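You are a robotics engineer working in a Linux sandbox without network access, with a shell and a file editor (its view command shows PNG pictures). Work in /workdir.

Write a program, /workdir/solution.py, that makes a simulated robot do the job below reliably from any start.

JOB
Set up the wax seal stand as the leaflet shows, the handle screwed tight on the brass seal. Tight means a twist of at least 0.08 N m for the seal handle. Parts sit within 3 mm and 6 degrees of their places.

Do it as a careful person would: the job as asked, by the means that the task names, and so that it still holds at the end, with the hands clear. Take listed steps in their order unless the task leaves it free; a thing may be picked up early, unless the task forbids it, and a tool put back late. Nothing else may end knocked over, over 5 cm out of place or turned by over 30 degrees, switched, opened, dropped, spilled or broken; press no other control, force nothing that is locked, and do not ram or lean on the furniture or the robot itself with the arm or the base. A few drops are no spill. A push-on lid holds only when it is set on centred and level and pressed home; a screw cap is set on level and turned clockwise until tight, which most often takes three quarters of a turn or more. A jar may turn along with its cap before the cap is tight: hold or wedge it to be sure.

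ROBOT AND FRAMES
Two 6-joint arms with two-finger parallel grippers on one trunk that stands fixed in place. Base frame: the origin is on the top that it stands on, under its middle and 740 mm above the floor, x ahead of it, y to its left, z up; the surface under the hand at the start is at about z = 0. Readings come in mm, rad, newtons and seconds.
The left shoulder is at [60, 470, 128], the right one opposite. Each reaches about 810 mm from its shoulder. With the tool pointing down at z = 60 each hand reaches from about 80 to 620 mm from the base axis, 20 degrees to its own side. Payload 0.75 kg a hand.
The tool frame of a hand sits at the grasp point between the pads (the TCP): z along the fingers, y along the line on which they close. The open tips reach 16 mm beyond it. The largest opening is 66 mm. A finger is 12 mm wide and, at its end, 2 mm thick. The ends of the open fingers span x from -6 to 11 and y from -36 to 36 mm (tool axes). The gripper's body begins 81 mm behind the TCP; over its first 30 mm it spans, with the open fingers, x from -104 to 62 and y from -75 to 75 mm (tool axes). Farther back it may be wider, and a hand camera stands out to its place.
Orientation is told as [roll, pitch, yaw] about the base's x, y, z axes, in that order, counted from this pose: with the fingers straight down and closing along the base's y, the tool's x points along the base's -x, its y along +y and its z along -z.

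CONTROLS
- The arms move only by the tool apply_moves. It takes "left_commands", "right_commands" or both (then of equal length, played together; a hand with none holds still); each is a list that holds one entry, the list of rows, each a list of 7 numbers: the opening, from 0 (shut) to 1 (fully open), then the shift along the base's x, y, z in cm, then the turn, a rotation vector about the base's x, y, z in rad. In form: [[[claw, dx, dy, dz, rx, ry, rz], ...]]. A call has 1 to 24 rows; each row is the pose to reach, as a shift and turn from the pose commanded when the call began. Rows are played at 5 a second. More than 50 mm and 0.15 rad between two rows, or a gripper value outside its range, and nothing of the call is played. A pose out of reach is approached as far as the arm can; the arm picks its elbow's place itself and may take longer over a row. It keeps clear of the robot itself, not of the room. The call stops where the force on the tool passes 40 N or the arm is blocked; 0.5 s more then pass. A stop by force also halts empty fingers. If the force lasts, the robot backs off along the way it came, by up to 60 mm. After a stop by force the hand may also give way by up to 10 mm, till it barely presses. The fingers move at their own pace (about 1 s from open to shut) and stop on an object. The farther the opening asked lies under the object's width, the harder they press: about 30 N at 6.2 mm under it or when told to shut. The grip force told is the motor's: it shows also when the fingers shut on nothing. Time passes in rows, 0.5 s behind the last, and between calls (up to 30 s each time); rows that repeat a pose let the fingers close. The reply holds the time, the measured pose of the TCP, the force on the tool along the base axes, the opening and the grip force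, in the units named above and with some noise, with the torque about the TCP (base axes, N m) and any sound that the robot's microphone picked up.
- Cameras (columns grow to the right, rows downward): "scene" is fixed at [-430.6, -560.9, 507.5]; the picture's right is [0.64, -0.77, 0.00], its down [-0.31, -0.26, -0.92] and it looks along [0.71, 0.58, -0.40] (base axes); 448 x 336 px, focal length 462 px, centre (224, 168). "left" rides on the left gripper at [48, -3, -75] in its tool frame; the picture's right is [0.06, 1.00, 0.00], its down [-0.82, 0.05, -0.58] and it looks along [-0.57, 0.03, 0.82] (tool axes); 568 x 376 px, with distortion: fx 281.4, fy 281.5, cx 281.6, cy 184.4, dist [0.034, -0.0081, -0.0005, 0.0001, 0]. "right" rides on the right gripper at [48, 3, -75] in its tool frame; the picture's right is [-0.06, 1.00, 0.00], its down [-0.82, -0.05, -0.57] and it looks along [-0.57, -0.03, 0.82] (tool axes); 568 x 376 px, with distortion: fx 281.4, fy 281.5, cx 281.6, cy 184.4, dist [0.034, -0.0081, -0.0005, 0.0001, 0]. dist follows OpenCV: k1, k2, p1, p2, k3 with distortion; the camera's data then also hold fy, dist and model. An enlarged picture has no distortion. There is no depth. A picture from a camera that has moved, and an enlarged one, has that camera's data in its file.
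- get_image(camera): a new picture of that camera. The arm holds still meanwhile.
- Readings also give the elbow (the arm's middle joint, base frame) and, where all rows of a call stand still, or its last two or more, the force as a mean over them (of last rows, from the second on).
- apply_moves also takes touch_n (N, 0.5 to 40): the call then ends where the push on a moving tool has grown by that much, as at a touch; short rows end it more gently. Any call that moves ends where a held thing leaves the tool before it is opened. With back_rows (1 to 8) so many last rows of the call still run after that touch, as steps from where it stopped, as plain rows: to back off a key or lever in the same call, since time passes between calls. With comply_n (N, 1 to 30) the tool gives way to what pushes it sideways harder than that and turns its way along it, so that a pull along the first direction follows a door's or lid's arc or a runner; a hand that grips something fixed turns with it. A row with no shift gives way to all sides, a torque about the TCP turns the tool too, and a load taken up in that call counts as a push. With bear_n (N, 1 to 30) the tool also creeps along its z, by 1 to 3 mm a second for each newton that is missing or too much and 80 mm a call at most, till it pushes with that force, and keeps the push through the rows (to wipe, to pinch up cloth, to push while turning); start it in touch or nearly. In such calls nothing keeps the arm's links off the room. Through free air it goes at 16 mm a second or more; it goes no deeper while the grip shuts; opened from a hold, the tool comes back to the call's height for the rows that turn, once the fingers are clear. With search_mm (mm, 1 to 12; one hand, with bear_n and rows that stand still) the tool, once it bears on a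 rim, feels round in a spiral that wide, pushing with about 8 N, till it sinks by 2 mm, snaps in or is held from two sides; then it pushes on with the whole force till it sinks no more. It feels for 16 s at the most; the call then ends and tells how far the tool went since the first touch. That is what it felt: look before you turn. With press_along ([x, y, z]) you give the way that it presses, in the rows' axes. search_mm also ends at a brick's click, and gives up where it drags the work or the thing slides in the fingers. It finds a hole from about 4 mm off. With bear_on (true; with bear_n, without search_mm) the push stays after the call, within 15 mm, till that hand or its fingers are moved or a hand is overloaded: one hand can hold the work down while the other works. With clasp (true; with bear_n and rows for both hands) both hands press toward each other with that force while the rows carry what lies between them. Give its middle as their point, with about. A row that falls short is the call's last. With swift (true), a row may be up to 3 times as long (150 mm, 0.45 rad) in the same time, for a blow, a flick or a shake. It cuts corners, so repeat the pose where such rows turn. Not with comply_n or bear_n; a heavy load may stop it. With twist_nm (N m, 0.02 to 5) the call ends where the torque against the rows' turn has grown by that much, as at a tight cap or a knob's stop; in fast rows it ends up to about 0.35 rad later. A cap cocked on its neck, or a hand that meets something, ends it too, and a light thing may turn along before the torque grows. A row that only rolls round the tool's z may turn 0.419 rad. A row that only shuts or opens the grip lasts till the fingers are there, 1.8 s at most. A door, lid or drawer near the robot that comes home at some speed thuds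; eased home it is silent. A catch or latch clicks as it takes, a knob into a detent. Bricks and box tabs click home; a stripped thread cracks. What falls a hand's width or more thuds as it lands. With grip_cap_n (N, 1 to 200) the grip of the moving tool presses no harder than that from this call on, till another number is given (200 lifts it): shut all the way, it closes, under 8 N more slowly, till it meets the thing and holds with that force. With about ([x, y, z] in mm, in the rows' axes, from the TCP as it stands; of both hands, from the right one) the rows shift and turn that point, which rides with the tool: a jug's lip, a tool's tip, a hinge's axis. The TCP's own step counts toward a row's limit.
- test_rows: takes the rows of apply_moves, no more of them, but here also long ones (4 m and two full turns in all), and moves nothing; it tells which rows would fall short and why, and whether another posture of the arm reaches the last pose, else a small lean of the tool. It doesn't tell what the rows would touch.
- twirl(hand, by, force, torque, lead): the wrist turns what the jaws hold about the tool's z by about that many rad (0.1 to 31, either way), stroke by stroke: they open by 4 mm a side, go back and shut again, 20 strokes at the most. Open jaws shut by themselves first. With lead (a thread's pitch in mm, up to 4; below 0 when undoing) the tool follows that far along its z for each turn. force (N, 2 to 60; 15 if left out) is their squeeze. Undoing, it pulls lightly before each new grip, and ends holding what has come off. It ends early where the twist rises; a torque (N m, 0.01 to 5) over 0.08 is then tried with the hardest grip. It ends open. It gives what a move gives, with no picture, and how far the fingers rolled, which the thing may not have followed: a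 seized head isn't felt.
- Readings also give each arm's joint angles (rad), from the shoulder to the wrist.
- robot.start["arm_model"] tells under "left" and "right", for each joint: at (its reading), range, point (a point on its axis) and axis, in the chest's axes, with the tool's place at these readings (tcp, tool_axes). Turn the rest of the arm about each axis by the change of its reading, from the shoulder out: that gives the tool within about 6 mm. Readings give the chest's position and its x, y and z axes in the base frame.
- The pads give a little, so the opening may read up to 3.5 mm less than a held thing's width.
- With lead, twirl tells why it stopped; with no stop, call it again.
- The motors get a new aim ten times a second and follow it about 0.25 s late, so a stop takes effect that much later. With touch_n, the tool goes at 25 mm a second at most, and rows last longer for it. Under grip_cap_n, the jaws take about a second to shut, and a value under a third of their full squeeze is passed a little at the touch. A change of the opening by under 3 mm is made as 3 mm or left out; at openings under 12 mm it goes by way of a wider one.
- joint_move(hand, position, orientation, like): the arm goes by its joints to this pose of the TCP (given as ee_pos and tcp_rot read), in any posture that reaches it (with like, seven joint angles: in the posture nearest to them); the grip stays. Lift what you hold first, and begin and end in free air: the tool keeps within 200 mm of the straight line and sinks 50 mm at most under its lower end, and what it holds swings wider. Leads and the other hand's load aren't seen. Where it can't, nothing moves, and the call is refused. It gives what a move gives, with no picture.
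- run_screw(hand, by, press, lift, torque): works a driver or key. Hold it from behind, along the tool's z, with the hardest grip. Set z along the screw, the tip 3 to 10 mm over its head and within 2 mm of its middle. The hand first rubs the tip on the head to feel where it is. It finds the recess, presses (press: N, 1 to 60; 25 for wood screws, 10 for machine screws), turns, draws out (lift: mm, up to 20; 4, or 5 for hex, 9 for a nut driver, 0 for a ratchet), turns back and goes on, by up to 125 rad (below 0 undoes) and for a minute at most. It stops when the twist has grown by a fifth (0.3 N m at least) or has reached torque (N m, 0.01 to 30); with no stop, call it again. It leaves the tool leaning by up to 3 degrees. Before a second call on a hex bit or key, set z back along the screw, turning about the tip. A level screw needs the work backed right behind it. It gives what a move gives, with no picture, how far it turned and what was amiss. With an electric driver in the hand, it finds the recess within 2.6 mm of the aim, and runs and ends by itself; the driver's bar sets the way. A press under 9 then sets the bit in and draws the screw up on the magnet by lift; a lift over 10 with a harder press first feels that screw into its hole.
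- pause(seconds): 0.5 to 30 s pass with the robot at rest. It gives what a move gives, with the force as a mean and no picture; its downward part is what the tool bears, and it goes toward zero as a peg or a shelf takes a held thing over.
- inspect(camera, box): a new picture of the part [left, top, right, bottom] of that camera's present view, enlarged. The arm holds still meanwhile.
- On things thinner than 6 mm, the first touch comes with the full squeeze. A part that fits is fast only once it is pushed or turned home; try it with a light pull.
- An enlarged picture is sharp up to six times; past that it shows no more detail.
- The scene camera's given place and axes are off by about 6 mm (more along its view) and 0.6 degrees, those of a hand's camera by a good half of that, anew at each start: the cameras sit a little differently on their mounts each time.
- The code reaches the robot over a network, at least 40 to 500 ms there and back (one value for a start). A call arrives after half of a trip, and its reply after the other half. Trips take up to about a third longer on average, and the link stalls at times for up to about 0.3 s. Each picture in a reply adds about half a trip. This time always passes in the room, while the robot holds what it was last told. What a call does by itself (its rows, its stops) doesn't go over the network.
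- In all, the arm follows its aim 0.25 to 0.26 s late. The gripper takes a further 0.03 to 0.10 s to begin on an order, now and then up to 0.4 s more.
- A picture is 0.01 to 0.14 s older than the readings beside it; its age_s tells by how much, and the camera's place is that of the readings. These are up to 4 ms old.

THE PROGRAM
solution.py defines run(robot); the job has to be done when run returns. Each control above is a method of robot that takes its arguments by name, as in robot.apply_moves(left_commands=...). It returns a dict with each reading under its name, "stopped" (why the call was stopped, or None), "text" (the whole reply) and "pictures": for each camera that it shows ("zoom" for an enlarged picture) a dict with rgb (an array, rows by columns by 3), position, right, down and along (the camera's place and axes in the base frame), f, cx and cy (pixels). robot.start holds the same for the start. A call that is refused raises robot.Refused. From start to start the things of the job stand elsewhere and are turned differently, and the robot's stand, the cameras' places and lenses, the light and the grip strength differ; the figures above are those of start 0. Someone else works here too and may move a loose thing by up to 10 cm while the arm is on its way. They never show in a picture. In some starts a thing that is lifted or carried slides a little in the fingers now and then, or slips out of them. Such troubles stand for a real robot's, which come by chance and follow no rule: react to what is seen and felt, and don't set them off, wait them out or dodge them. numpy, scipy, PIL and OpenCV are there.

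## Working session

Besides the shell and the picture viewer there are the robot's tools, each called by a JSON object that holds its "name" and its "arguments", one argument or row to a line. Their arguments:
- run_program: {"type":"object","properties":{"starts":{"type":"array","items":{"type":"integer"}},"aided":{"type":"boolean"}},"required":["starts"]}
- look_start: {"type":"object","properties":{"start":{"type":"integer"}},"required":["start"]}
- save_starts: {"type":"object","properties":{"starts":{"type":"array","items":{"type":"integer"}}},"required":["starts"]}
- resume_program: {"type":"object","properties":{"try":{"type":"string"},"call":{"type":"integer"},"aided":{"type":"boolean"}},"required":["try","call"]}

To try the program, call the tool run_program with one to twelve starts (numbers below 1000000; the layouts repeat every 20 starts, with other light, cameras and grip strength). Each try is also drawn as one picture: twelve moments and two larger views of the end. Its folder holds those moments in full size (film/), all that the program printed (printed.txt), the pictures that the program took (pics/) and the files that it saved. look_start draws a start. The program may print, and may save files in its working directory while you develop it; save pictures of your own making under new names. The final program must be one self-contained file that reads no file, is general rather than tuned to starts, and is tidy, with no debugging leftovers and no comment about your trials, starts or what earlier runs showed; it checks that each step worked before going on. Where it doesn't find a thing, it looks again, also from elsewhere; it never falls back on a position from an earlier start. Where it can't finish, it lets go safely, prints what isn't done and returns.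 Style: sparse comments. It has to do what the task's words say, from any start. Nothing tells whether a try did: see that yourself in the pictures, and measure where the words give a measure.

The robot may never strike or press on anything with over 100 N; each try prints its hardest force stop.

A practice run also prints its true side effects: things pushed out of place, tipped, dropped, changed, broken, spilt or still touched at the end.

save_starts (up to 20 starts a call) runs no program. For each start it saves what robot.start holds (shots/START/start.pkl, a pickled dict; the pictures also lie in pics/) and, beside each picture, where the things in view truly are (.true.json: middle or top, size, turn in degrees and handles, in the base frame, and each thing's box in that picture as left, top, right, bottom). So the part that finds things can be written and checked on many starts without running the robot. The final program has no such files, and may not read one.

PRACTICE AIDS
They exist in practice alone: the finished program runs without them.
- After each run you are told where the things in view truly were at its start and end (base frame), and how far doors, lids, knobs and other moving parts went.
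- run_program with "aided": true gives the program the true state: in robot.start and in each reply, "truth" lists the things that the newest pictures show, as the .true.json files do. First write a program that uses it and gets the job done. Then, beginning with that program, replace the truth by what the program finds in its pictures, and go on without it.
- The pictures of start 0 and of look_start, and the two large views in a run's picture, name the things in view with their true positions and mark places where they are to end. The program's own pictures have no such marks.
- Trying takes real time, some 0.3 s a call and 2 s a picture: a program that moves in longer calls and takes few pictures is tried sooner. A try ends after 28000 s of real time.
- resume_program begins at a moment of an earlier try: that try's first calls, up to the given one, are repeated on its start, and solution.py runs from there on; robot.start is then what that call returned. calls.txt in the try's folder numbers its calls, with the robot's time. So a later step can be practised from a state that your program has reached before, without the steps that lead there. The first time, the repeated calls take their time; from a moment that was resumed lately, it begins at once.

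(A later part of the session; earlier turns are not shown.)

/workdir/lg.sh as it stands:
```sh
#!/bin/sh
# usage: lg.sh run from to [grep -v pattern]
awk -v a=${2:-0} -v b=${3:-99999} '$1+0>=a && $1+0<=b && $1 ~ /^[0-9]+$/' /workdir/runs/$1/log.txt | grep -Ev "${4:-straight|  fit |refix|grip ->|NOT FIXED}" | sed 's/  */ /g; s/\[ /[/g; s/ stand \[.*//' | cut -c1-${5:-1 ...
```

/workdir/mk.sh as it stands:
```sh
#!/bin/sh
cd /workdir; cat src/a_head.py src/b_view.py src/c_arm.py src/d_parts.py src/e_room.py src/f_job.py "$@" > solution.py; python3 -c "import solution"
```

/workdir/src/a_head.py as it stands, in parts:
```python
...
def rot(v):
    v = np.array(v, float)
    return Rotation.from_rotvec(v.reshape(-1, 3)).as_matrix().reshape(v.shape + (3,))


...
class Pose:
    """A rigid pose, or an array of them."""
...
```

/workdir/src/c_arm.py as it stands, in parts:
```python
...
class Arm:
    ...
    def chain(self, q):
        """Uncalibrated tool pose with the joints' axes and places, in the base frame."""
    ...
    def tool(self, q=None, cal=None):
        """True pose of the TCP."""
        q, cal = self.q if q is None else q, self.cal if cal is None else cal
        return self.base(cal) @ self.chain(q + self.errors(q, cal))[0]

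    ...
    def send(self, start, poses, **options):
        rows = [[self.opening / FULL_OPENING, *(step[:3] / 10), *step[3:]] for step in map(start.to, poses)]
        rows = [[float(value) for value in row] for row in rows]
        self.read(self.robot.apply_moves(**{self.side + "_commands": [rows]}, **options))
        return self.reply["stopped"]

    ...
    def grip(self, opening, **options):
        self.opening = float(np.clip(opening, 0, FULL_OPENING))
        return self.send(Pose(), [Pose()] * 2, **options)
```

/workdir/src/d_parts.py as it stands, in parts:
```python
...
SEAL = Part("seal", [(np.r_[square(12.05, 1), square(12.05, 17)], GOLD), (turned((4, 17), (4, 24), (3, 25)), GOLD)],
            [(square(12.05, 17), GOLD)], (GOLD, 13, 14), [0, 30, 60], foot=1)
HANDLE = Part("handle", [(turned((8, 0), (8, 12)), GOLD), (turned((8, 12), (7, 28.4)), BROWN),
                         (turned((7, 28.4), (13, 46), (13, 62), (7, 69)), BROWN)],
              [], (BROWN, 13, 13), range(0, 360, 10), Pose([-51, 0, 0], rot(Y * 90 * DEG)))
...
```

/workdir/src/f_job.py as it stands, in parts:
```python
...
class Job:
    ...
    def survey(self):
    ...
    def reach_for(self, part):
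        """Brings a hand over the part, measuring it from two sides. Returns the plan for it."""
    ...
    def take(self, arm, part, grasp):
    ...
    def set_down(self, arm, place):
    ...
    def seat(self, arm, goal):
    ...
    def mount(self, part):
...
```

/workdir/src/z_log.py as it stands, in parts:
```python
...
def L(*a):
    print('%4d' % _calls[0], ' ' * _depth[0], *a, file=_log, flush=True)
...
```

{"name": "run_program", "arguments": {
  "starts": [2,9]
}}

```text
start 2: the program ran to its end; ended at 568 s after 339 calls; force stops 0; side effects: none; picture: runs/017_start2/film.png
truly, at the start (base frame, mm): tea light middle [306.0, 90.0, 15.0], turned 148.0 degrees; wax stove middle [301.0, -110.0, 35.0], turned 121.0 degrees; melting spoon middle [155.0, 246.0, 15.0], turned 25.0 degrees; brass seal middle [107.0, -220.0, 21.0], turned 28.0 degrees; seal handle middle [276.0, -206.0, 20.0], turned 94.0 degrees; wax seal stand leaflet middle [484.0, 8.0, 133.0], turned -94.0 degrees; marble stand middle [195.0, 25.0, 47.0], turned -90.0 degrees; wax seal board middle [215.0, 25.0, 10.0], turned -90.0 degrees; jute twine middle [530.0, -405.0, 37.0], turned 90.0 degrees
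truly, at the end (base frame, mm): tea light middle [195.0, 26.0, 30.0], turned 149.0 degrees; wax stove middle [195.0, 25.0, 50.0], turned 180.0 degrees; melting spoon middle [195.0, 68.0, 80.0], turned -90.0 degrees; brass seal middle [195.0, -43.0, 36.0], turned 2.0 degrees; seal handle middle [195.0, -43.0, 77.0], turned 104.0 degrees; jute twine middle [530.0, -405.0, 37.0], turned 90.0 degrees; marble stand middle [195.0, 25.0, 47.0], turned -90.0 degrees; wax seal stand leaflet middle [484.0, 8.0, 133.0], turned -94.0 degrees; wax seal board middle [215.0, 25.0, 10.0], turned -90.0 degrees

start 9: the program ran to its end; ended at 1934 s after 949 calls; force stops 0; side effects: none; picture: runs/017_start9/film.png
truly, at the start (base frame, mm): tea light middle [290.0, 191.0, 15.0], turned 78.0 degrees; wax stove middle [331.0, -54.0, 35.0], turned -1.0 degrees; melting spoon middle [170.0, 168.0, 15.0], turned -77.0 degrees; brass seal middle [192.0, -243.0, 21.0], turned 115.0 degrees; seal handle middle [264.0, -268.0, 20.0], turned 0.0 degrees; marble stand middle [195.0, -25.0, 47.0], turned -90.0 degrees; wax seal stand leaflet middle [499.0, 14.0, 133.0], turned -85.0 degrees; wax seal board middle [215.0, -25.0, 10.0], turned -90.0 degrees; jute twine middle [530.0, -455.0, 37.0], turned 90.0 degrees
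truly, at the end (base frame, mm): tea light middle [197.0, -26.0, 30.0], turned 40.0 degrees; wax stove middle [197.0, -25.0, 50.0], turned 1.0 degrees; melting spoon middle [196.0, 19.0, 80.0], turned -88.0 degrees; brass seal middle [198.0, -93.0, 36.0], turned 92.0 degrees; seal handle middle [198.0, -93.0, 78.0], turned 39.0 degrees; marble stand middle [197.0, -25.0, 47.0], turned -89.0 degrees; wax seal board middle [215.0, -25.0, 10.0], turned -90.0 degrees; wax seal stand leaflet middle [499.0, 14.0, 133.0], turned -85.0 degrees; envelope pack middle [520.0, 465.0, 10.0], turned -83.0 degrees; jute twine middle [530.0, -455.0, 37.0], turned 90.0 degrees
EXC Trouble('the handle could not be put in its place')
```

```bash
cd /workdir && grep -E "TEXT" runs/017_start2/log.txt | cut -c1-900; grep " TW " runs/017_start2/log.txt | awk '{printf "%s %s %s | ", $3,$4,$NF}'; echo; ./lg.sh 017_start9 | grep -E "in_place|TROUBLE|CALL" | head -30
```

```text
 302    TEXT 'time_s: 457.6\nleft_ee_pos: [310.6, 387.5, 239.0]\nleft_tcp_rot: [-0.087, -0.016, -0.349]\nleft_ft_force: [0.0, -0.5, 0.0]\nleft_mean force: [0.19, 0.05, 0.08]\nleft_torque: [-0.01, 0.01, -0.02]\nleft_grip_width: 21.4\nleft_finger_force: 0.1\nleft_joint angles: [0.251, -0.319, 0.0, 1.869, 0.089, 1.585, -0.098]\nleft_elbow: [23.0, 479.1, 431.9]\nright_ee_pos: [193.7, -38.7, 98.9]\nright_tcp_rot: [0.058, 0.039, -1.301]\nright_ft_force: [1.5, 6.6, 1.3]\nright_mean force: [1.58, 5.62, 1.05]\nright_torque: [-0.13, -0.06, 0.05]\nright_grip_width: 38.4\nright_finger_force: 0.0\nright_joint angles: [1.283, 0.332, 0.0, 1.559, -0.031, 1.189, 2.595]\nright_elbow: [103.9, -322.2, 392.1]\nchest position: [0.1, 0.1, 127.8]\nchest axes: [[1.0, 0.0, 0.0], [0.0, 1.0, 0.0], [0.0, 0.0, 1.0]]\nfingers rolled: 8.046\nstrokes: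 9' ['stopped', 'text', 'time_s', 'left_ee_pos', 'left_tcp_rot', 'left
 303    TEXT 'time_s: 523.3\nleft_ee_pos: [310.6, 387.5, 239.0]\nleft_tcp_rot: [-0.087, -0.016, -0.349]\nleft_ft_force: [0.5, -0.4, 0.4]\nleft_mean force: [-0.04, 0.01, -0.1]\nleft_torque: [0.03, 0.02, 0.0]\nleft_grip_width: 21.4\nleft_finger_force: 0.2\nleft_joint angles: [0.251, -0.319, 0.0, 1.869, 0.089, 1.585, -0.098]\nleft_elbow: [23.0, 479.1, 431.9]\nright_ee_pos: [194.1, -38.2, 98.4]\nright_tcp_rot: [0.059, 0.04, -1.278]\nright_ft_force: [-1.2, -4.8, -1.8]\nright_mean force: [-1.64, -4.48, -1.9]\nright_torque: [0.39, -0.04, 0.02]\nright_grip_width: 58.7\nright_finger_force: 0.0\nright_joint angles: [1.281, 0.332, 0.0, 1.559, -0.03, 1.183, 2.569]\nright_elbow: [103.9, -322.2, 392.1]\nchest position: [0.1, 0.1, 127.8]\nchest axes: [[1.0, 0.0, 0.0], [0.0, 1.0, 0.0], [0.0, 0.0, 1.0]]\nfingers rolled: 5.236\nstrokes: 6' ['stopped', 'text', 'time_s', 'left_ee_pos', 'left_tcp_rot', 'left
0.03 2.595 0.1] | 0.03 2.627 0.07] | 0.03 2.666 0.03] | 0.03 2.693 0.0] | 0.03 2.723 0.06] | 0.03 2.758 0.02] | 0.03 2.787 0.05] | 0.03 2.805 0.05] | -0.03 2.789 -0.04] | -0.03 2.765 -0.05] | -0.03 2.728 -0.02] | -0.03 2.704 -0.04] | -0.03 2.671 -0.04] | -0.03 2.641 -0.01] | -0.03 2.607 -0.04] | -0.03 2.577 -0.03] | -0.03 2.545 -0.04] | -0.03 2.525 -0.05] | -0.03 2.493 -0.07] | -0.03 2.460 -0.07] | -0.03 2.433 -0.07] | -0.03 2.393 -0.02] | -0.03 2.368 -0.02] | -0.03 2.337 -0.06] | -0.03 2.307 -0.04] | -0.03 2.274 -0.05] | -0.03 2.252 -0.05] | -0.03 2.218 -0.05] | 
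 67 in_place -> True tea light miss [-0.64 -0.45 -1.29 -0.03 -0.53 0.13]
 115 in_place -> True stove miss [-0.04 0.18 -0.32 -0.22 0.21 0.27]
 131 CALL apply_moves {} stopped in row 6 (left hand): the held thing left the tool; the commanded pose is now the measured one | stopped in row 6 (left hand): the held t
 131 take TROUBLE a move was stopped: stopped in row 6 (left hand): the held thing left the tool; the commanded pose is now the measured one
 174 in_place -> True spoon miss [-0.15 -0.02 0.14 -0.04 -0.11 0.31]
 211 in_place -> True seal miss [0.32 0.09 -0.35 0. 0.04 0.19]
 285 CALL twirl {'hand': 'right', 'by': 12.0, 'force': 20.0, 'torque': 0.15, 'lead': 1.25} None | fingers rolled: 4.957 strokes: 4
 286 CALL twirl {'hand': 'right', 'by': 12.0, 'force': 20.0, 'torque': 0.15, 'lead': 1.25} None | fingers rolled: 0.035 strokes: 2
 320 in_place -> False handle miss [-0.59 0.09 0.09 -0.04 0.72 -0.01]
 379 CALL twirl {'hand': 'right', 'by': 12.0, 'force': 20.0, 'torque': 0.15, 'lead': 1.25} None | fingers rolled: 6.301 strokes: 4
 380 CALL twirl {'hand': 'right', 'by': 12.0, 'force': 20.0, 'torque': 0.15, 'lead': 1.25} the arm has no room for the strokes | fingers rolled: 0.559 strokes: 3 stopped:
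 414 in_place -> False handle miss [-0.84 3.96 -5.49 7.32 2.94 -0.25]
 475 search TROUBLE the handle was not found
 475 reach_for TROUBLE the handle was not found
 532 search TROUBLE the handle was not found
 532 reach_for TROUBLE the handle was not found
 592 search TROUBLE the handle was not found
 592 reach_for TROUBLE the handle was not found
 652 search TROUBLE the handle was not found
 652 reach_for TROUBLE the handle was not found
 712 search TROUBLE the handle was not found
 712 reach_for TROUBLE the handle was not found
 770 search TROUBLE the handle was not found
 770 reach_for TROUBLE the handle was not found
 831 search TROUBLE the handle was not found
 831 reach_for TROUBLE the handle was not found
 889 search TROUBLE the handle was not found
 889 reach_for TROUBLE the handle was not found
 949 search TROUBLE the handle was not found
 949 reach_for TROUBLE the handle was not found
```

```bash
cd /workdir && cat > src/dev_twist.py <<'E'


def _screw(self, arm):
    def roll(turn, step, **o):
        t = arm.chain(arm.q)[0]; n = int(abs(turn) / step) + 1
        return arm.send(Pose(), [Pose(R=rot(t.R[:, 2] * turn * k / n)) for k in range(1, n + 1)], **o)
    total = 0; done = False
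    for stroke in range(14):
        for k in range(4):
            if arm.q[5] > 2.3: break
            q = arm.q[5]; s = roll(.6, .15, twist_nm=.15); total += arm.q[5] - q
            L('TW', '%.2f' % total, arm.tool().p, arm.reply[arm.side + '_torque'][2], arm.force, s or '')
            if s: done = True; break
        if done: break
        arm.grip(35)
        roll(-.2 - arm.q[5], .4)
        arm.grip(0)
    for k in range(8):
        q = arm.q[5]; s = roll(.02, .1); total += arm.q[5] - q
        L('TX', '%.3f' % total, arm.tool().p, arm.reply[arm.side + '_torque'][2], arm.force, s or '')
        if abs(arm.reply[arm.side + '_torque'][2]) > .3: break
Job.screw = _screw
def _run(self):
    self.survey()
    self.mount(SEAL)
    for _ in range(3):
        arm, grasp, place, final = self.reach_for(HANDLE)
        self.take(arm, HANDLE, grasp)
        if final: return self.seat(arm, place)
        self.set_down(arm, place)
Job.run = _run
E
./mk.sh src/dev_twist.py src/z_log.py; grep -E "TEXT" runs/017_start2/log.txt | head -1 | cut -c850-1500
```

```text
xt', 'time_s', 'left_ee_pos', 'left_tcp_rot', 'left_ft_force', 'left_mean force', 'left_torque', 'left_grip_width', 'left_finger_force', 'left_joint angles', 'left_elbow', 'right_ee_pos', 'right_tcp_rot', 'right_ft_force', 'right_mean force', 'right_torque', 'right_grip_width', 'right_finger_force', 'right_joint angles', 'right_elbow', 'chest position', 'chest axes', 'fingers rolled', 'strokes', 'pictures'] [ 1.28  0.33  1.56 -0.03  1.19  2.59]
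```

{"name": "run_program", "arguments": {
  "starts": [2,9]
}}

```text
start 2: the program ran to its end; ended at 359 s after 262 calls; force stops 0; side effects: none; picture: runs/018_start2/film.png
truly, at the start (base frame, mm): tea light middle [306.0, 90.0, 15.0], turned 148.0 degrees; wax stove middle [301.0, -110.0, 35.0], turned 121.0 degrees; melting spoon middle [155.0, 246.0, 15.0], turned 25.0 degrees; brass seal middle [107.0, -220.0, 21.0], turned 28.0 degrees; seal handle middle [276.0, -206.0, 20.0], turned 94.0 degrees; wax seal stand leaflet middle [484.0, 8.0, 133.0], turned -94.0 degrees; marble stand middle [195.0, 25.0, 47.0], turned -90.0 degrees; wax seal board middle [215.0, 25.0, 10.0], turned -90.0 degrees; jute twine middle [530.0, -405.0, 37.0], turned 90.0 degrees
truly, at the end (base frame, mm): tea light middle [306.0, 90.0, 15.0], turned 148.0 degrees; wax stove middle [302.0, -111.0, 35.0], turned 121.0 degrees; melting spoon middle [155.0, 246.0, 15.0], turned 25.0 degrees; brass seal middle [202.0, -115.0, 20.0], turned 0.0 degrees; seal handle middle [203.0, -154.0, 21.0], turned -179.0 degrees; marble stand middle [198.0, 16.0, 47.0], turned -89.0 degrees; wax seal board middle [215.0, 24.0, 10.0], turned -90.0 degrees; wax seal stand leaflet middle [484.0, 8.0, 133.0], turned -94.0 degrees; ribbon dispenser board middle [215.0, 25.0, -272.0], turned -90.0 degrees

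start 9: the program ran to its end; ended at 347 s after 244 calls; force stops 0; side effects: none; picture: runs/018_start9/film.png
truly, at the start (base frame, mm): tea light middle [290.0, 191.0, 15.0], turned 78.0 degrees; wax stove middle [331.0, -54.0, 35.0], turned -1.0 degrees; melting spoon middle [170.0, 168.0, 15.0], turned -77.0 degrees; brass seal middle [192.0, -243.0, 21.0], turned 115.0 degrees; seal handle middle [264.0, -268.0, 20.0], turned 0.0 degrees; marble stand middle [195.0, -25.0, 47.0], turned -90.0 degrees; wax seal stand leaflet middle [499.0, 14.0, 133.0], turned -85.0 degrees; wax seal board middle [215.0, -25.0, 10.0], turned -90.0 degrees; jute twine middle [530.0, -455.0, 37.0], turned 90.0 degrees
truly, at the end (base frame, mm): tea light middle [290.0, 191.0, 15.0], turned 78.0 degrees; wax stove middle [331.0, -54.0, 35.0], turned -1.0 degrees; melting spoon middle [170.0, 168.0, 15.0], turned -77.0 degrees; brass seal middle [201.0, -124.0, 43.0], turned 73.0 degrees; seal handle middle [201.0, -124.0, 82.0], turned 167.0 degrees; marble stand middle [199.0, -36.0, 47.0], turned -88.0 degrees; wax seal board middle [215.0, -25.0, 10.0], turned -90.0 degrees; wax seal stand leaflet middle [499.0, 14.0, 133.0], turned -85.0 degrees; envelope pack middle [520.0, 465.0, 10.0], turned -83.0 degrees
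```

```bash
cd /workdir && for r in 018_start2 018_start9; do grep -E " TW | TX |ound" runs/$r/log.txt | sed 's/  */ /g; s/\[ /[/g' | awk 'NR%4==1 || /TX|stop|ound/' | cut -c1-220; done
```

```text
 155 TW 0.60 [0.89 -67.47 101.21] -0.01 [3.3 6.5 15.2] 
 162 TW 2.99 [-4.55 -67.5 94.65] 0.13 [-4.6 -11.8 -0.8] 
 169 TW 5.40 [-5.35 -67.21 94.27] 0.03 [-4.4 -10.1 -0.9] 
 176 TW 7.80 [-4.9 -67.55 94. ] 0.03 [-3.5 -6.1 0.3] 
 183 TW 10.20 [-4.13 -67.17 94.43] 0.06 [-5.1 -13.8 0.1] 
 190 TW 12.60 [-5.42 -67. 95.45] 0.02 [-4.3 -10.1 -0.1] 
 197 TW 14.98 [-5.91 -66.73 95.31] 0.09 [-4.9 -9.7 0.2] 
 204 TW 17.37 [-6.98 -64.3 96.96] 0.13 [-6.1 -9.3 -0.4] 
 211 TW 19.76 [-7.58 -64.45 97.39] 0.04 [-2.3 2.7 3.5] 
 218 TW 22.15 [-5.81 -67.34 95.02] 0.03 [-6.2 -12.7 0.1] 
 225 TW 24.55 [0.34 -68.67 95.84] 0.04 [-2.9 -11.4 0. ] 
 232 TW 26.94 [0.53 -68.89 95.92] 0.08 [-3.1 -18.5 -2.8] 
 239 TW 29.34 [0.75 -68.62 95.5 ] 0.09 [-2.4 -15. -1.8] 
 246 TW 31.73 [0.88 -68.31 95.99] 0.09 [-2.8 -15.6 -2. ] 
 252 TX 32.948 [-0.99 -68.14 96.29] 0.1 [-4.8 -21. -3.2] 
 253 TX 32.968 [-0.79 -68.25 96.18] -0.05 [-0.4 -0.6 2.6] 
 254 TX 32.986 [-1.19 -68.15 96.08] 0.08 [-4.6 -21.1 -2.8] 
 255 TX 33.005 [-0.8 -68.15 95.97] -0.04 [0.1 1.4 3.1] 
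 256 TX 33.025 [-0.4 -68.26 95.86] -0.02 [-0.6 -2.4 1.7] 
 257 TX 33.049 [-0.89 -68.05 95.77] 0.03 [-1.4 -5.4 0.9] 
 258 TX 33.066 [-0.5 -68.16 95.66] -0.05 [-0.1 0.5 3.1] 
 259 TX 33.088 [0.01 -67.96 95.85] -0.03 [0. -1.2 2.4] 
 136 TW 0.59 [0.46 -67.62 101.45] 0.06 [0.8 1.3 10.4] 
 143 TW 3.00 [-2.38 -69.4 96.41] -0.01 [-3.6 -8.7 -0.6] 
 150 TW 5.40 [-4.3 -69.74 95.88] 0.08 [-6.4 -10.7 0.3] 
 157 TW 7.82 [-4.54 -69.41 96.08] 0.03 [-5.5 -12. 0.1] 
 164 TW 10.21 [-5.05 -69.26 96.07] 0.03 [-6.1 -9.4 -0.9] 
 171 TW 12.61 [-6.13 -69.14 95.76] 0.01 [-6.9 -11.7 -0.2] 
 178 TW 15.02 [-5.08 -69. 96.21] 0.0 [-4.3 -8.9 -0.1] 
 185 TW 17.42 [-5.32 -69.99 96.05] 0.01 [-6. -14.1 -0.2] 
 192 TW 19.82 [-3.93 -70.07 95.88] 0.05 [-3.3 -6.8 0.1] 
 199 TW 22.22 [-0.63 -71.3 95.39] 0.01 [-1.6 -8. 0.3] 
 206 TW 24.63 [-0.9 -71.31 95.92] -0.01 [-1. -5.3 0.3] 
 213 TW 27.03 [-0.86 -70.7 96.24] -0.01 [-1.1 -7.7 -0.4] 
 220 TW 29.42 [-0.81 -71.46 95.79] 0.06 [-4.2 -18.6 -1.9] 
 227 TW 31.82 [-1.24 -71.23 96.24] 0.06 [-2.4 -10.5 -0.4] 
 234 TX 33.636 [-1.65 -70.56 96.33] 0.07 [-4.8 -17.1 -2.1] 
 235 TX 33.656 [-1.15 -70.57 96.42] 0.02 [-2.7 -14. -1.6] 
 236 TX 33.677 [-1.05 -70.68 96.5 ] -0.01 [-1. -5.9 0.4] 
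 237 TX 33.693 [-1.35 -70.96 96.43] 0.12 [-3.3 -15.3 -1. ] 
 238 TX 33.713 [-1.05 -70.27 96.02] -0.05 [0. 1.5 2.5] 
 239 TX 33.731 [-1.25 -70.87 96.62] 0.05 [-3. -12.9 -0.7] 
 240 TX 33.754 [-0.95 -70.77 96.61] -0.02 [-1.2 -6.9 0.8] 
 241 TX 33.773 [-0.85 -70.17 96.12] -0.01 [-0.2 1.5 3.2] 
```

```bash
cd /workdir && ls && wc -l src/*.py && cat mk.sh && cat src/a_head.py src/b_view.py
```

```text
base.py
cal.pkl
dp.py
dv.py
e1.py
e2.py
e3.py
e4.py
e5.py
e6.py
e7.py
ed.py
fake.py
fit0.py
kin0.py
lg.sh
log.txt
m.py
mk.sh
off.py
old
pics
plot.py
runs
shots
solution.py
src
start0
t1.py
t2.py
v
vis0.py
   94 src/a_head.py
  208 src/b_view.py
  237 src/c_arm.py
  256 src/d_parts.py
   64 src/dev_collect.py
   24 src/dev_fric.py
   40 src/dev_geo.py
   15 src/dev_mount.py
   23 src/dev_slip.py
   31 src/dev_twist.py
   76 src/e_room.py
  456 src/f_job.py
   88 src/z_log.py
 1612 total
#!/bin/sh
cd /workdir; cat src/a_head.py src/b_view.py src/c_arm.py src/d_parts.py src/e_room.py src/f_job.py "$@" > solution.py; python3 -c "import solution" 
"""Sets up the wax seal stand: tea light, stove, spoon, brass seal, screwed-on handle.

All geometry is in mm in the stand's frame: the origin lies on the table under the round
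pocket and y points to the spoon's fork. The hand cameras find their true pose from the
mat's grid, and these fixes calibrate the arms as the job goes on.
"""
import copy
from contextlib import suppress
from functools import cached_property

import cv2
import numpy as np
from scipy.optimize import least_squares
from scipy.spatial.transform import Rotation

X, Y, Z = np.eye(3)
DEG = np.pi / 180
DOWN = np.diag([-1.0, 1.0, -1.0])

MAT_Z = 8.0
MAT_MID = np.array([20.0, 0.0])
MAT_HALF = np.array([120.0, 260.0])
BOLD_LINES = np.array([4, 1])
STAND_Z = 30.0
POCKET_Z = 23.0
STAND_HALF = np.array([40.0, 96.0])


class Trouble(Exception):
    """A step did not work."""


class Blocked(Trouble):
    """A move was not begun, as something is in its way."""


def norm(v):
    return np.linalg.norm(v, axis=-1)


def unit(v):
    return v / np.maximum(norm(v), 1e-9)[..., None]


def rot(v):
    v = np.array(v, float)
    return Rotation.from_rotvec(v.reshape(-1, 3)).as_matrix().reshape(v.shape + (3,))


def rotvec(R):
    return Rotation.from_matrix(R.reshape(-1, 3, 3).copy()).as_rotvec().reshape(R.shape[:-1])


def angle(a, b):
    return np.arccos(np.clip((unit(a) * unit(b)).sum(-1), -1, 1))


def facing(yaw, lean=0.0):
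    """Tool axes with the camera looking toward yaw; lean tips its view toward the vertical."""
    return rot(Z * yaw) @ rot(Y * lean) @ DOWN


class Pose:
    """A rigid pose, or an array of them."""

    def __init__(self, p=(0, 0, 0), R=np.eye(3)):
        self.p, self.R = np.array(p, float), np.array(R, float)

    def __matmul__(self, other):
        return Pose(self.p + (self.R @ other.p[..., None])[..., 0], self.R @ other.R)

    def __getitem__(self, i):
        return Pose(self.p[i], self.R[i])

    def __call__(self, points):
        return points @ np.swapaxes(self.R, -1, -2) + self.p[..., None, :]

    def inv(self):
        Rt = np.swapaxes(self.R, -1, -2)
        return Pose(-(Rt @ self.p[..., None])[..., 0], Rt)

    def moved(self, shift=(0, 0, 0), turn=(0, 0, 0)):
        return Pose(self.p + shift, rot(turn) @ self.R)

    def to(self, other):
        """Shift and rotation vector that lead to the other pose."""
        turn = rotvec(other.R @ np.swapaxes(self.R, -1, -2))
        return np.concatenate([other.p - self.p, turn], -1)

    @staticmethod
    def stack(poses):
        return Pose([a.p for a in poses], [a.R for a in poses])



GREY, PALE, WOOD, GOLD, COPPER, BROWN, WAX, DARK = range(8)
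# Each colour as a line in the plane of log(red / green) and log(green / blue).
HUES = np.array([[[-0.04, -0.04], [0.06, 0.06]], [[0, 0.02], [0.08, 0.13]], [[0.14, 0.27], [0.26, 0.45]],
                 [[0.02, 0.5], [0.36, 1.05]], [[0.45, 0.42], [0.8, 0.78]], [[0.22, 0.06], [0.58, 0.23]],
                 [[0.6, 0.01], [1.4, -0.22]]], np.float32)
class View:
    """One picture with its camera. `hidden` marks what the fingers cover."""

    def __init__(self, pic):
        self.picture, self.rgb = pic, np.asarray(pic["rgb"], np.float32)
        self.h, self.w = self.rgb.shape[:2]
        self.f = pic["f"]
        self.K = np.array([[self.f, 0, pic["cx"] - 0.5], [0, pic.get("fy", self.f), pic["cy"] - 0.5], [0, 0, 1]])
        self.dist = np.array(pic.get("dist", np.zeros(5)), float)
        u, _, vt = np.linalg.svd(np.array([pic["right"], pic["down"], pic["along"]]).T)
        self.cam = Pose(pic["position"], u @ vt)
        self.hidden = np.zeros((self.h, self.w), np.uint8)
        self.fixed, self.frame = False, Pose()
        self.grey = np.ones(3)

    @cached_property
    def colours(self):
        """How far each pixel belongs to each of the HUES."""
        log = np.log((cv2.GaussianBlur(self.rgb, (0, 0), 0.8) + 4) / self.grey).astype(np.float32)
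        hue = np.stack([log[..., 0] - log[..., 1], log[..., 1] - log[..., 2]], -1)
        near = []
        for a, b in HUES:
            t = np.clip((hue - a) @ (b - a) / ((b - a) @ (b - a)), 0, 1)
            near.append(1 / (1 + (norm(hue - a - t[..., None] * (b - a)) / 0.05) ** 4))
        near = np.stack(near, -1)
        bright = np.clip((log.mean(2) - np.log(np.percentile(self.rgb, 97))) / 0.15 + 3.3, 0, 1)
        near[..., PALE] *= bright
        near[..., GREY] *= 1 - bright
        near /= near.sum(-1, keepdims=True) + 0.003
        near[..., GOLD] = np.maximum(near[..., GOLD], 0.4 * (self.rgb[..., :2].min(2) > 246))
        dark = np.clip((50 - self.rgb.max(2)) / 20 + 0.5, 0, 1)[..., None]
        return np.concatenate([near * (1 - 0.5 * dark), dark], -1).astype(np.float32)

    @cached_property
    def tones(self):
        """The picture with its contrasts evened out, for finding edges."""
        root = np.sqrt(cv2.GaussianBlur(self.rgb, (0, 0), 0.7) + 8)
        return 2 * root - root.mean(2, keepdims=True)

    def within(self, frame):
        view = copy.copy(self)
        view.cam, view.frame = frame.inv() @ self.cam, frame
        return view

    def project(self, points):
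        c = (points - self.cam.p) @ self.cam.R
        depth = np.maximum(c[..., 2], 1.0)
        x, y = c[..., 0] / depth, c[..., 1] / depth
        k1, k2, p1, p2 = self.dist[:4]
        r2 = np.minimum(x * x + y * y, 3)
        g = 1 + k1 * r2 + k2 * r2 * r2
        u = x * g + 2 * p1 * x * y + p2 * (r2 + 2 * x * x)
        v = y * g + 2 * p2 * x * y + p1 * (r2 + 2 * y * y)
        return np.stack([u, v], -1) * np.diag(self.K)[:2] + self.K[:2, 2]

    def rays(self, uv):
        xy = cv2.undistortPoints(np.array(uv, float).reshape(-1, 1, 2), self.K, self.dist)
        return np.c_[xy.reshape(-1, 2), np.ones(len(xy))]

    def on_level(self, uv, z):
        d = self.rays(uv) @ self.cam.R.T
        return self.cam.p + d * ((z - self.cam.p[2]) / np.minimum(d[:, 2], -1e-3))[:, None]

    def pick(self, image, uv):
        u = np.clip(uv[..., 0] + 0.5, 0, self.w - 1).astype(int)
        return image[np.clip(uv[..., 1] + 0.5, 0, self.h - 1).astype(int), u]

    def sample(self, image, uv):
        u, v = np.clip(uv[..., 0], 0, self.w - 1.001), np.clip(uv[..., 1], 0, self.h - 1.001)
        i, j = v.astype(int), u.astype(int)
        a, b = (v - i)[..., None], (u - j)[..., None]
        return ((1 - a) * ((1 - b) * image[i, j] + b * image[i, j + 1])
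                + a * ((1 - b) * image[i + 1, j] + b * image[i + 1, j + 1]))

    def shows(self, uv):
        inside = (uv > 2).all(-1) & (uv < [self.w - 3, self.h - 3]).all(-1)
        return inside & (self.pick(self.hidden, uv) == 0)

    def cover(self, points, margin):
        hull = cv2.convexHull(np.clip(self.project(points), -5000, 5000).astype(np.int32))
        cv2.fillConvexPoly(self.hidden, hull, 1)
        cv2.polylines(self.hidden, [hull], True, 1, 2 * margin + 1)


def grid_lines(view, anywhere):
    """Pixels on thin bright lines of a grey ground: place, direction across, strength."""
    g = cv2.GaussianBlur(np.log(view.rgb.mean(2) + 12), (0, 0), 1.3)
    gy, gx = np.gradient(g)
    gxy, gxx = np.gradient(gx)
    gyy = np.gradient(gy)[0]
    spread = np.hypot((gxx - gyy) / 2, gxy)
    peak = spread - (gxx + gyy) / 2
    a = np.arctan2(-2 * gxy, gyy - gxx) / 2
    off = (gx * np.cos(a) + gy * np.sin(a)) / np.maximum(peak, 1e-9)
    calm = cv2.dilate(np.hypot(gx, gy), np.ones((7, 7), np.uint8)) < 0.09
    soft = cv2.GaussianBlur(view.rgb, (0, 0), 1.5)
    grey = (np.ptp(soft, axis=2) < 0.36 * soft.max(2)) & (soft.mean(2) > 25)
    line = (np.abs(off) < 0.6) & (peak > 0.0015) & (np.abs(2 * spread - peak) < 0.45 * peak)
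    v, u = np.nonzero(line & calm & grey)
    if len(u) == 0:
        return np.zeros((0, 2)), np.zeros((0, 2)), np.zeros(0)
    across = np.c_[np.cos(a[v, u]), np.sin(a[v, u])]
    uv = np.c_[u, v] + across * off[v, u, None]
    ground = view.on_level(uv, MAT_Z)
    ray = ground - view.cam.p
    keep = view.shows(uv) & (-10 * view.f * ray[:, 2] > 6.5 * norm(ray) ** 2)
    if not anywhere:
        keep &= (np.abs(ground[:, :2] - MAT_MID) < MAT_HALF - 8).all(1)
        for level in (ground, view.on_level(uv, STAND_Z)):
            keep &= (np.abs(level[:, :2]) > STAND_HALF + 1).any(1)
    return uv[keep], across[keep], peak[v, u][keep]


def fit_grid(rays, planes, weight, cam, turn_sd, height_span):
    """Camera pose, up to whole cells, that lays the line pixels on the 10 mm grid."""
    R = cam.R
    for tol in (0.15, 0.1, 0.07, 0.05, 0.05):
        n = planes @ R.T
        crossing = (np.abs(n[:, 1]) > np.abs(n[:, 0])).astype(int)
        along = np.eye(3)[1 - crossing]
        miss, J = (n * along).sum(1), np.cross(n, along)
        w = weight / (1 + (miss / tol) ** 2) ** 2 / 0.15 ** 2
        pull = (J.T * w) @ miss + rotvec(R @ cam.R.T) / turn_sd ** 2
        R = rot(-np.linalg.solve((J.T * w) @ J + np.eye(3) / turn_sd ** 2, pull)) @ R
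    weight = weight * (np.abs(miss) < 0.15)
    rows, height = np.arange(len(rays)), cam.p[2] - MAT_Z
    d = rays @ R.T
    slope = d[:, :2] / -d[:, 2:]
    far = norm(slope - np.median(slope, 0)) * height
    heights = height + np.arange(-height_span, height_span + 0.1, 0.5)
    wave = np.exp(0.2j * np.pi * heights[:, None] * slope[rows, crossing]) * weight / (1 + (far / 70) ** 2)
    wave = np.stack([wave[:, crossing == k].sum(1) for k in (0, 1)], 1)
    best = np.argmax(np.abs(wave).sum(1))
    p = np.r_[-np.angle(wave[best]) / (0.2 * np.pi), heights[best] + MAT_Z]
    p[:2] += 10 * np.round((cam.p[:2] - p[:2]) / 10)
    for reach, tol in ((50, 2), (70, 1.5), (100, 1.2), (150, 1), (300, 0.7), (300, 0.5), (300, 0.4)):
        d = rays @ R.T
        d *= ((MAT_Z - p[2]) / d[:, 2])[:, None]
        at = (p + d)[rows, crossing]
        miss = (at + 5) % 10 - 5
        g = np.eye(3)[crossing] - np.outer(d[rows, crossing] / d[:, 2], Z)
        J = np.c_[g, np.cross(d, g)]
        w = weight / (1 + (miss / tol) ** 2) ** 2 / (1 + (far / reach) ** 4) / norm(g) ** 2
        info = (J.T * w) @ J + np.diag([0.01] * 3 + [1000] * 3)
        step = np.linalg.solve(info, -(J.T * w) @ miss)
        p, R = p + step[:3], rot(step[3:]) @ R
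    good = (np.abs(miss) < 0.6) & (weight > 0)
    share = min((weight * good)[crossing == k].sum() / (weight[crossing == k].sum() + 12) for k in (0, 1))
    return share, Pose(p, R), np.linalg.inv(info) * 0.5, good, crossing, np.round(at / 10).astype(int)


def fix_on_mat(view, rough, anywhere=False):
    """True camera pose and its covariance from the mat's grid, or None."""
    uv, across, strength = grid_lines(view, anywhere)
    if len(uv) < 150:
        return None
    rays = view.rays(uv)
    planes = unit(np.cross(rays, view.rays(uv + across[:, ::-1] * [1, -1])))
    weight = np.minimum(strength / np.percentile(strength, 80), 1)
    tries = [np.zeros(3)] + ([0.04 * X, -0.04 * X, 0.04 * Y, -0.04 * Y] if rough else [])
    turn_sd, span = (0.04, 25) if rough else (0.004, 5)
    fits = [fit_grid(rays, planes, weight, view.cam.moved(turn=t), turn_sd, span) for t in tries]
    share, cam, cov, good, crossing, number = max(fits, key=lambda fit: fit[0])
    if share < 0.6:
        return None
    if rough:
        for k in (0, 1):
            sets = [strength[good & (crossing == k) & (number % 5 == j)] for j in range(5)]
            bold = np.array([s.sum() / (len(s) + 3) for s in sets])
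            if bold.max() < 1.2 * np.sort(bold)[-2]:
                return None
            cam.p[k] += 10 * (BOLD_LINES[k] - bold.argmax())
            cam.p[k] += 50 * np.round((view.cam.p[k] - cam.p[k]) / 50)
    elif norm(cam.p - view.cam.p) > 4 or norm(view.cam.to(cam)[3:]) > 1.5 * DEG:
        return None
    return cam, cov




def mat_colour(view, otherwise):
    """The colour cast of the picture, from the grey of the mat."""
    cells = np.mgrid[-90:131:8, -250:251:8].reshape(2, -1).T
    cells = cells[(np.abs(cells) > STAND_HALF + 20).any(1)]
    uv = view.project(np.c_[cells, np.full(len(cells), MAT_Z)])
    rgb = view.pick(view.rgb, uv[view.shows(uv)]) + 4
    rgb = rgb[np.ptp(rgb, axis=1) < 0.3 * rgb.max(1)]
    return np.median(rgb / rgb.mean(1, keepdims=True), 0) * [1.015, 1, 0.985] if len(rgb) > 40 else otherwise


def stand_offset(view):
    """Where the stand's origin lies, in whole 50 mm squares, in a view that is fixed on the grid only."""
    cells = np.mgrid[-125:170:10, -295:300:10].reshape(2, -1).T
    kind = (np.abs(cells - MAT_MID) < MAT_HALF).all(1) * 1 + (np.abs(cells) < STAND_HALF).all(1)
    offsets = np.mgrid[0:551:50, -350:351:50, 0:1].reshape(3, -1).T
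    uv = view.project(np.c_[cells, np.array([0, MAT_Z, STAND_Z])[kind]] + offsets[:, None])
    soft = cv2.GaussianBlur(view.rgb, (0, 0), 2)
    log = np.log(soft / np.median(view.pick(soft, grid_lines(view, True)[0]), 0) + 0.02)
    seen = np.where(log[..., 0] - log[..., 2] > 0.28, 0, np.where(log.mean(2) > 0.35, 2, 1))
    score = (np.where(view.pick(seen, uv) == kind, 1, -1) * view.shows(uv) * np.where(kind == 2, 3, 1)).sum(1)
    second, best = np.argsort(score)[-2:]
    return offsets[best] if score[best] > max(score[second] + 40, 250) else None
```

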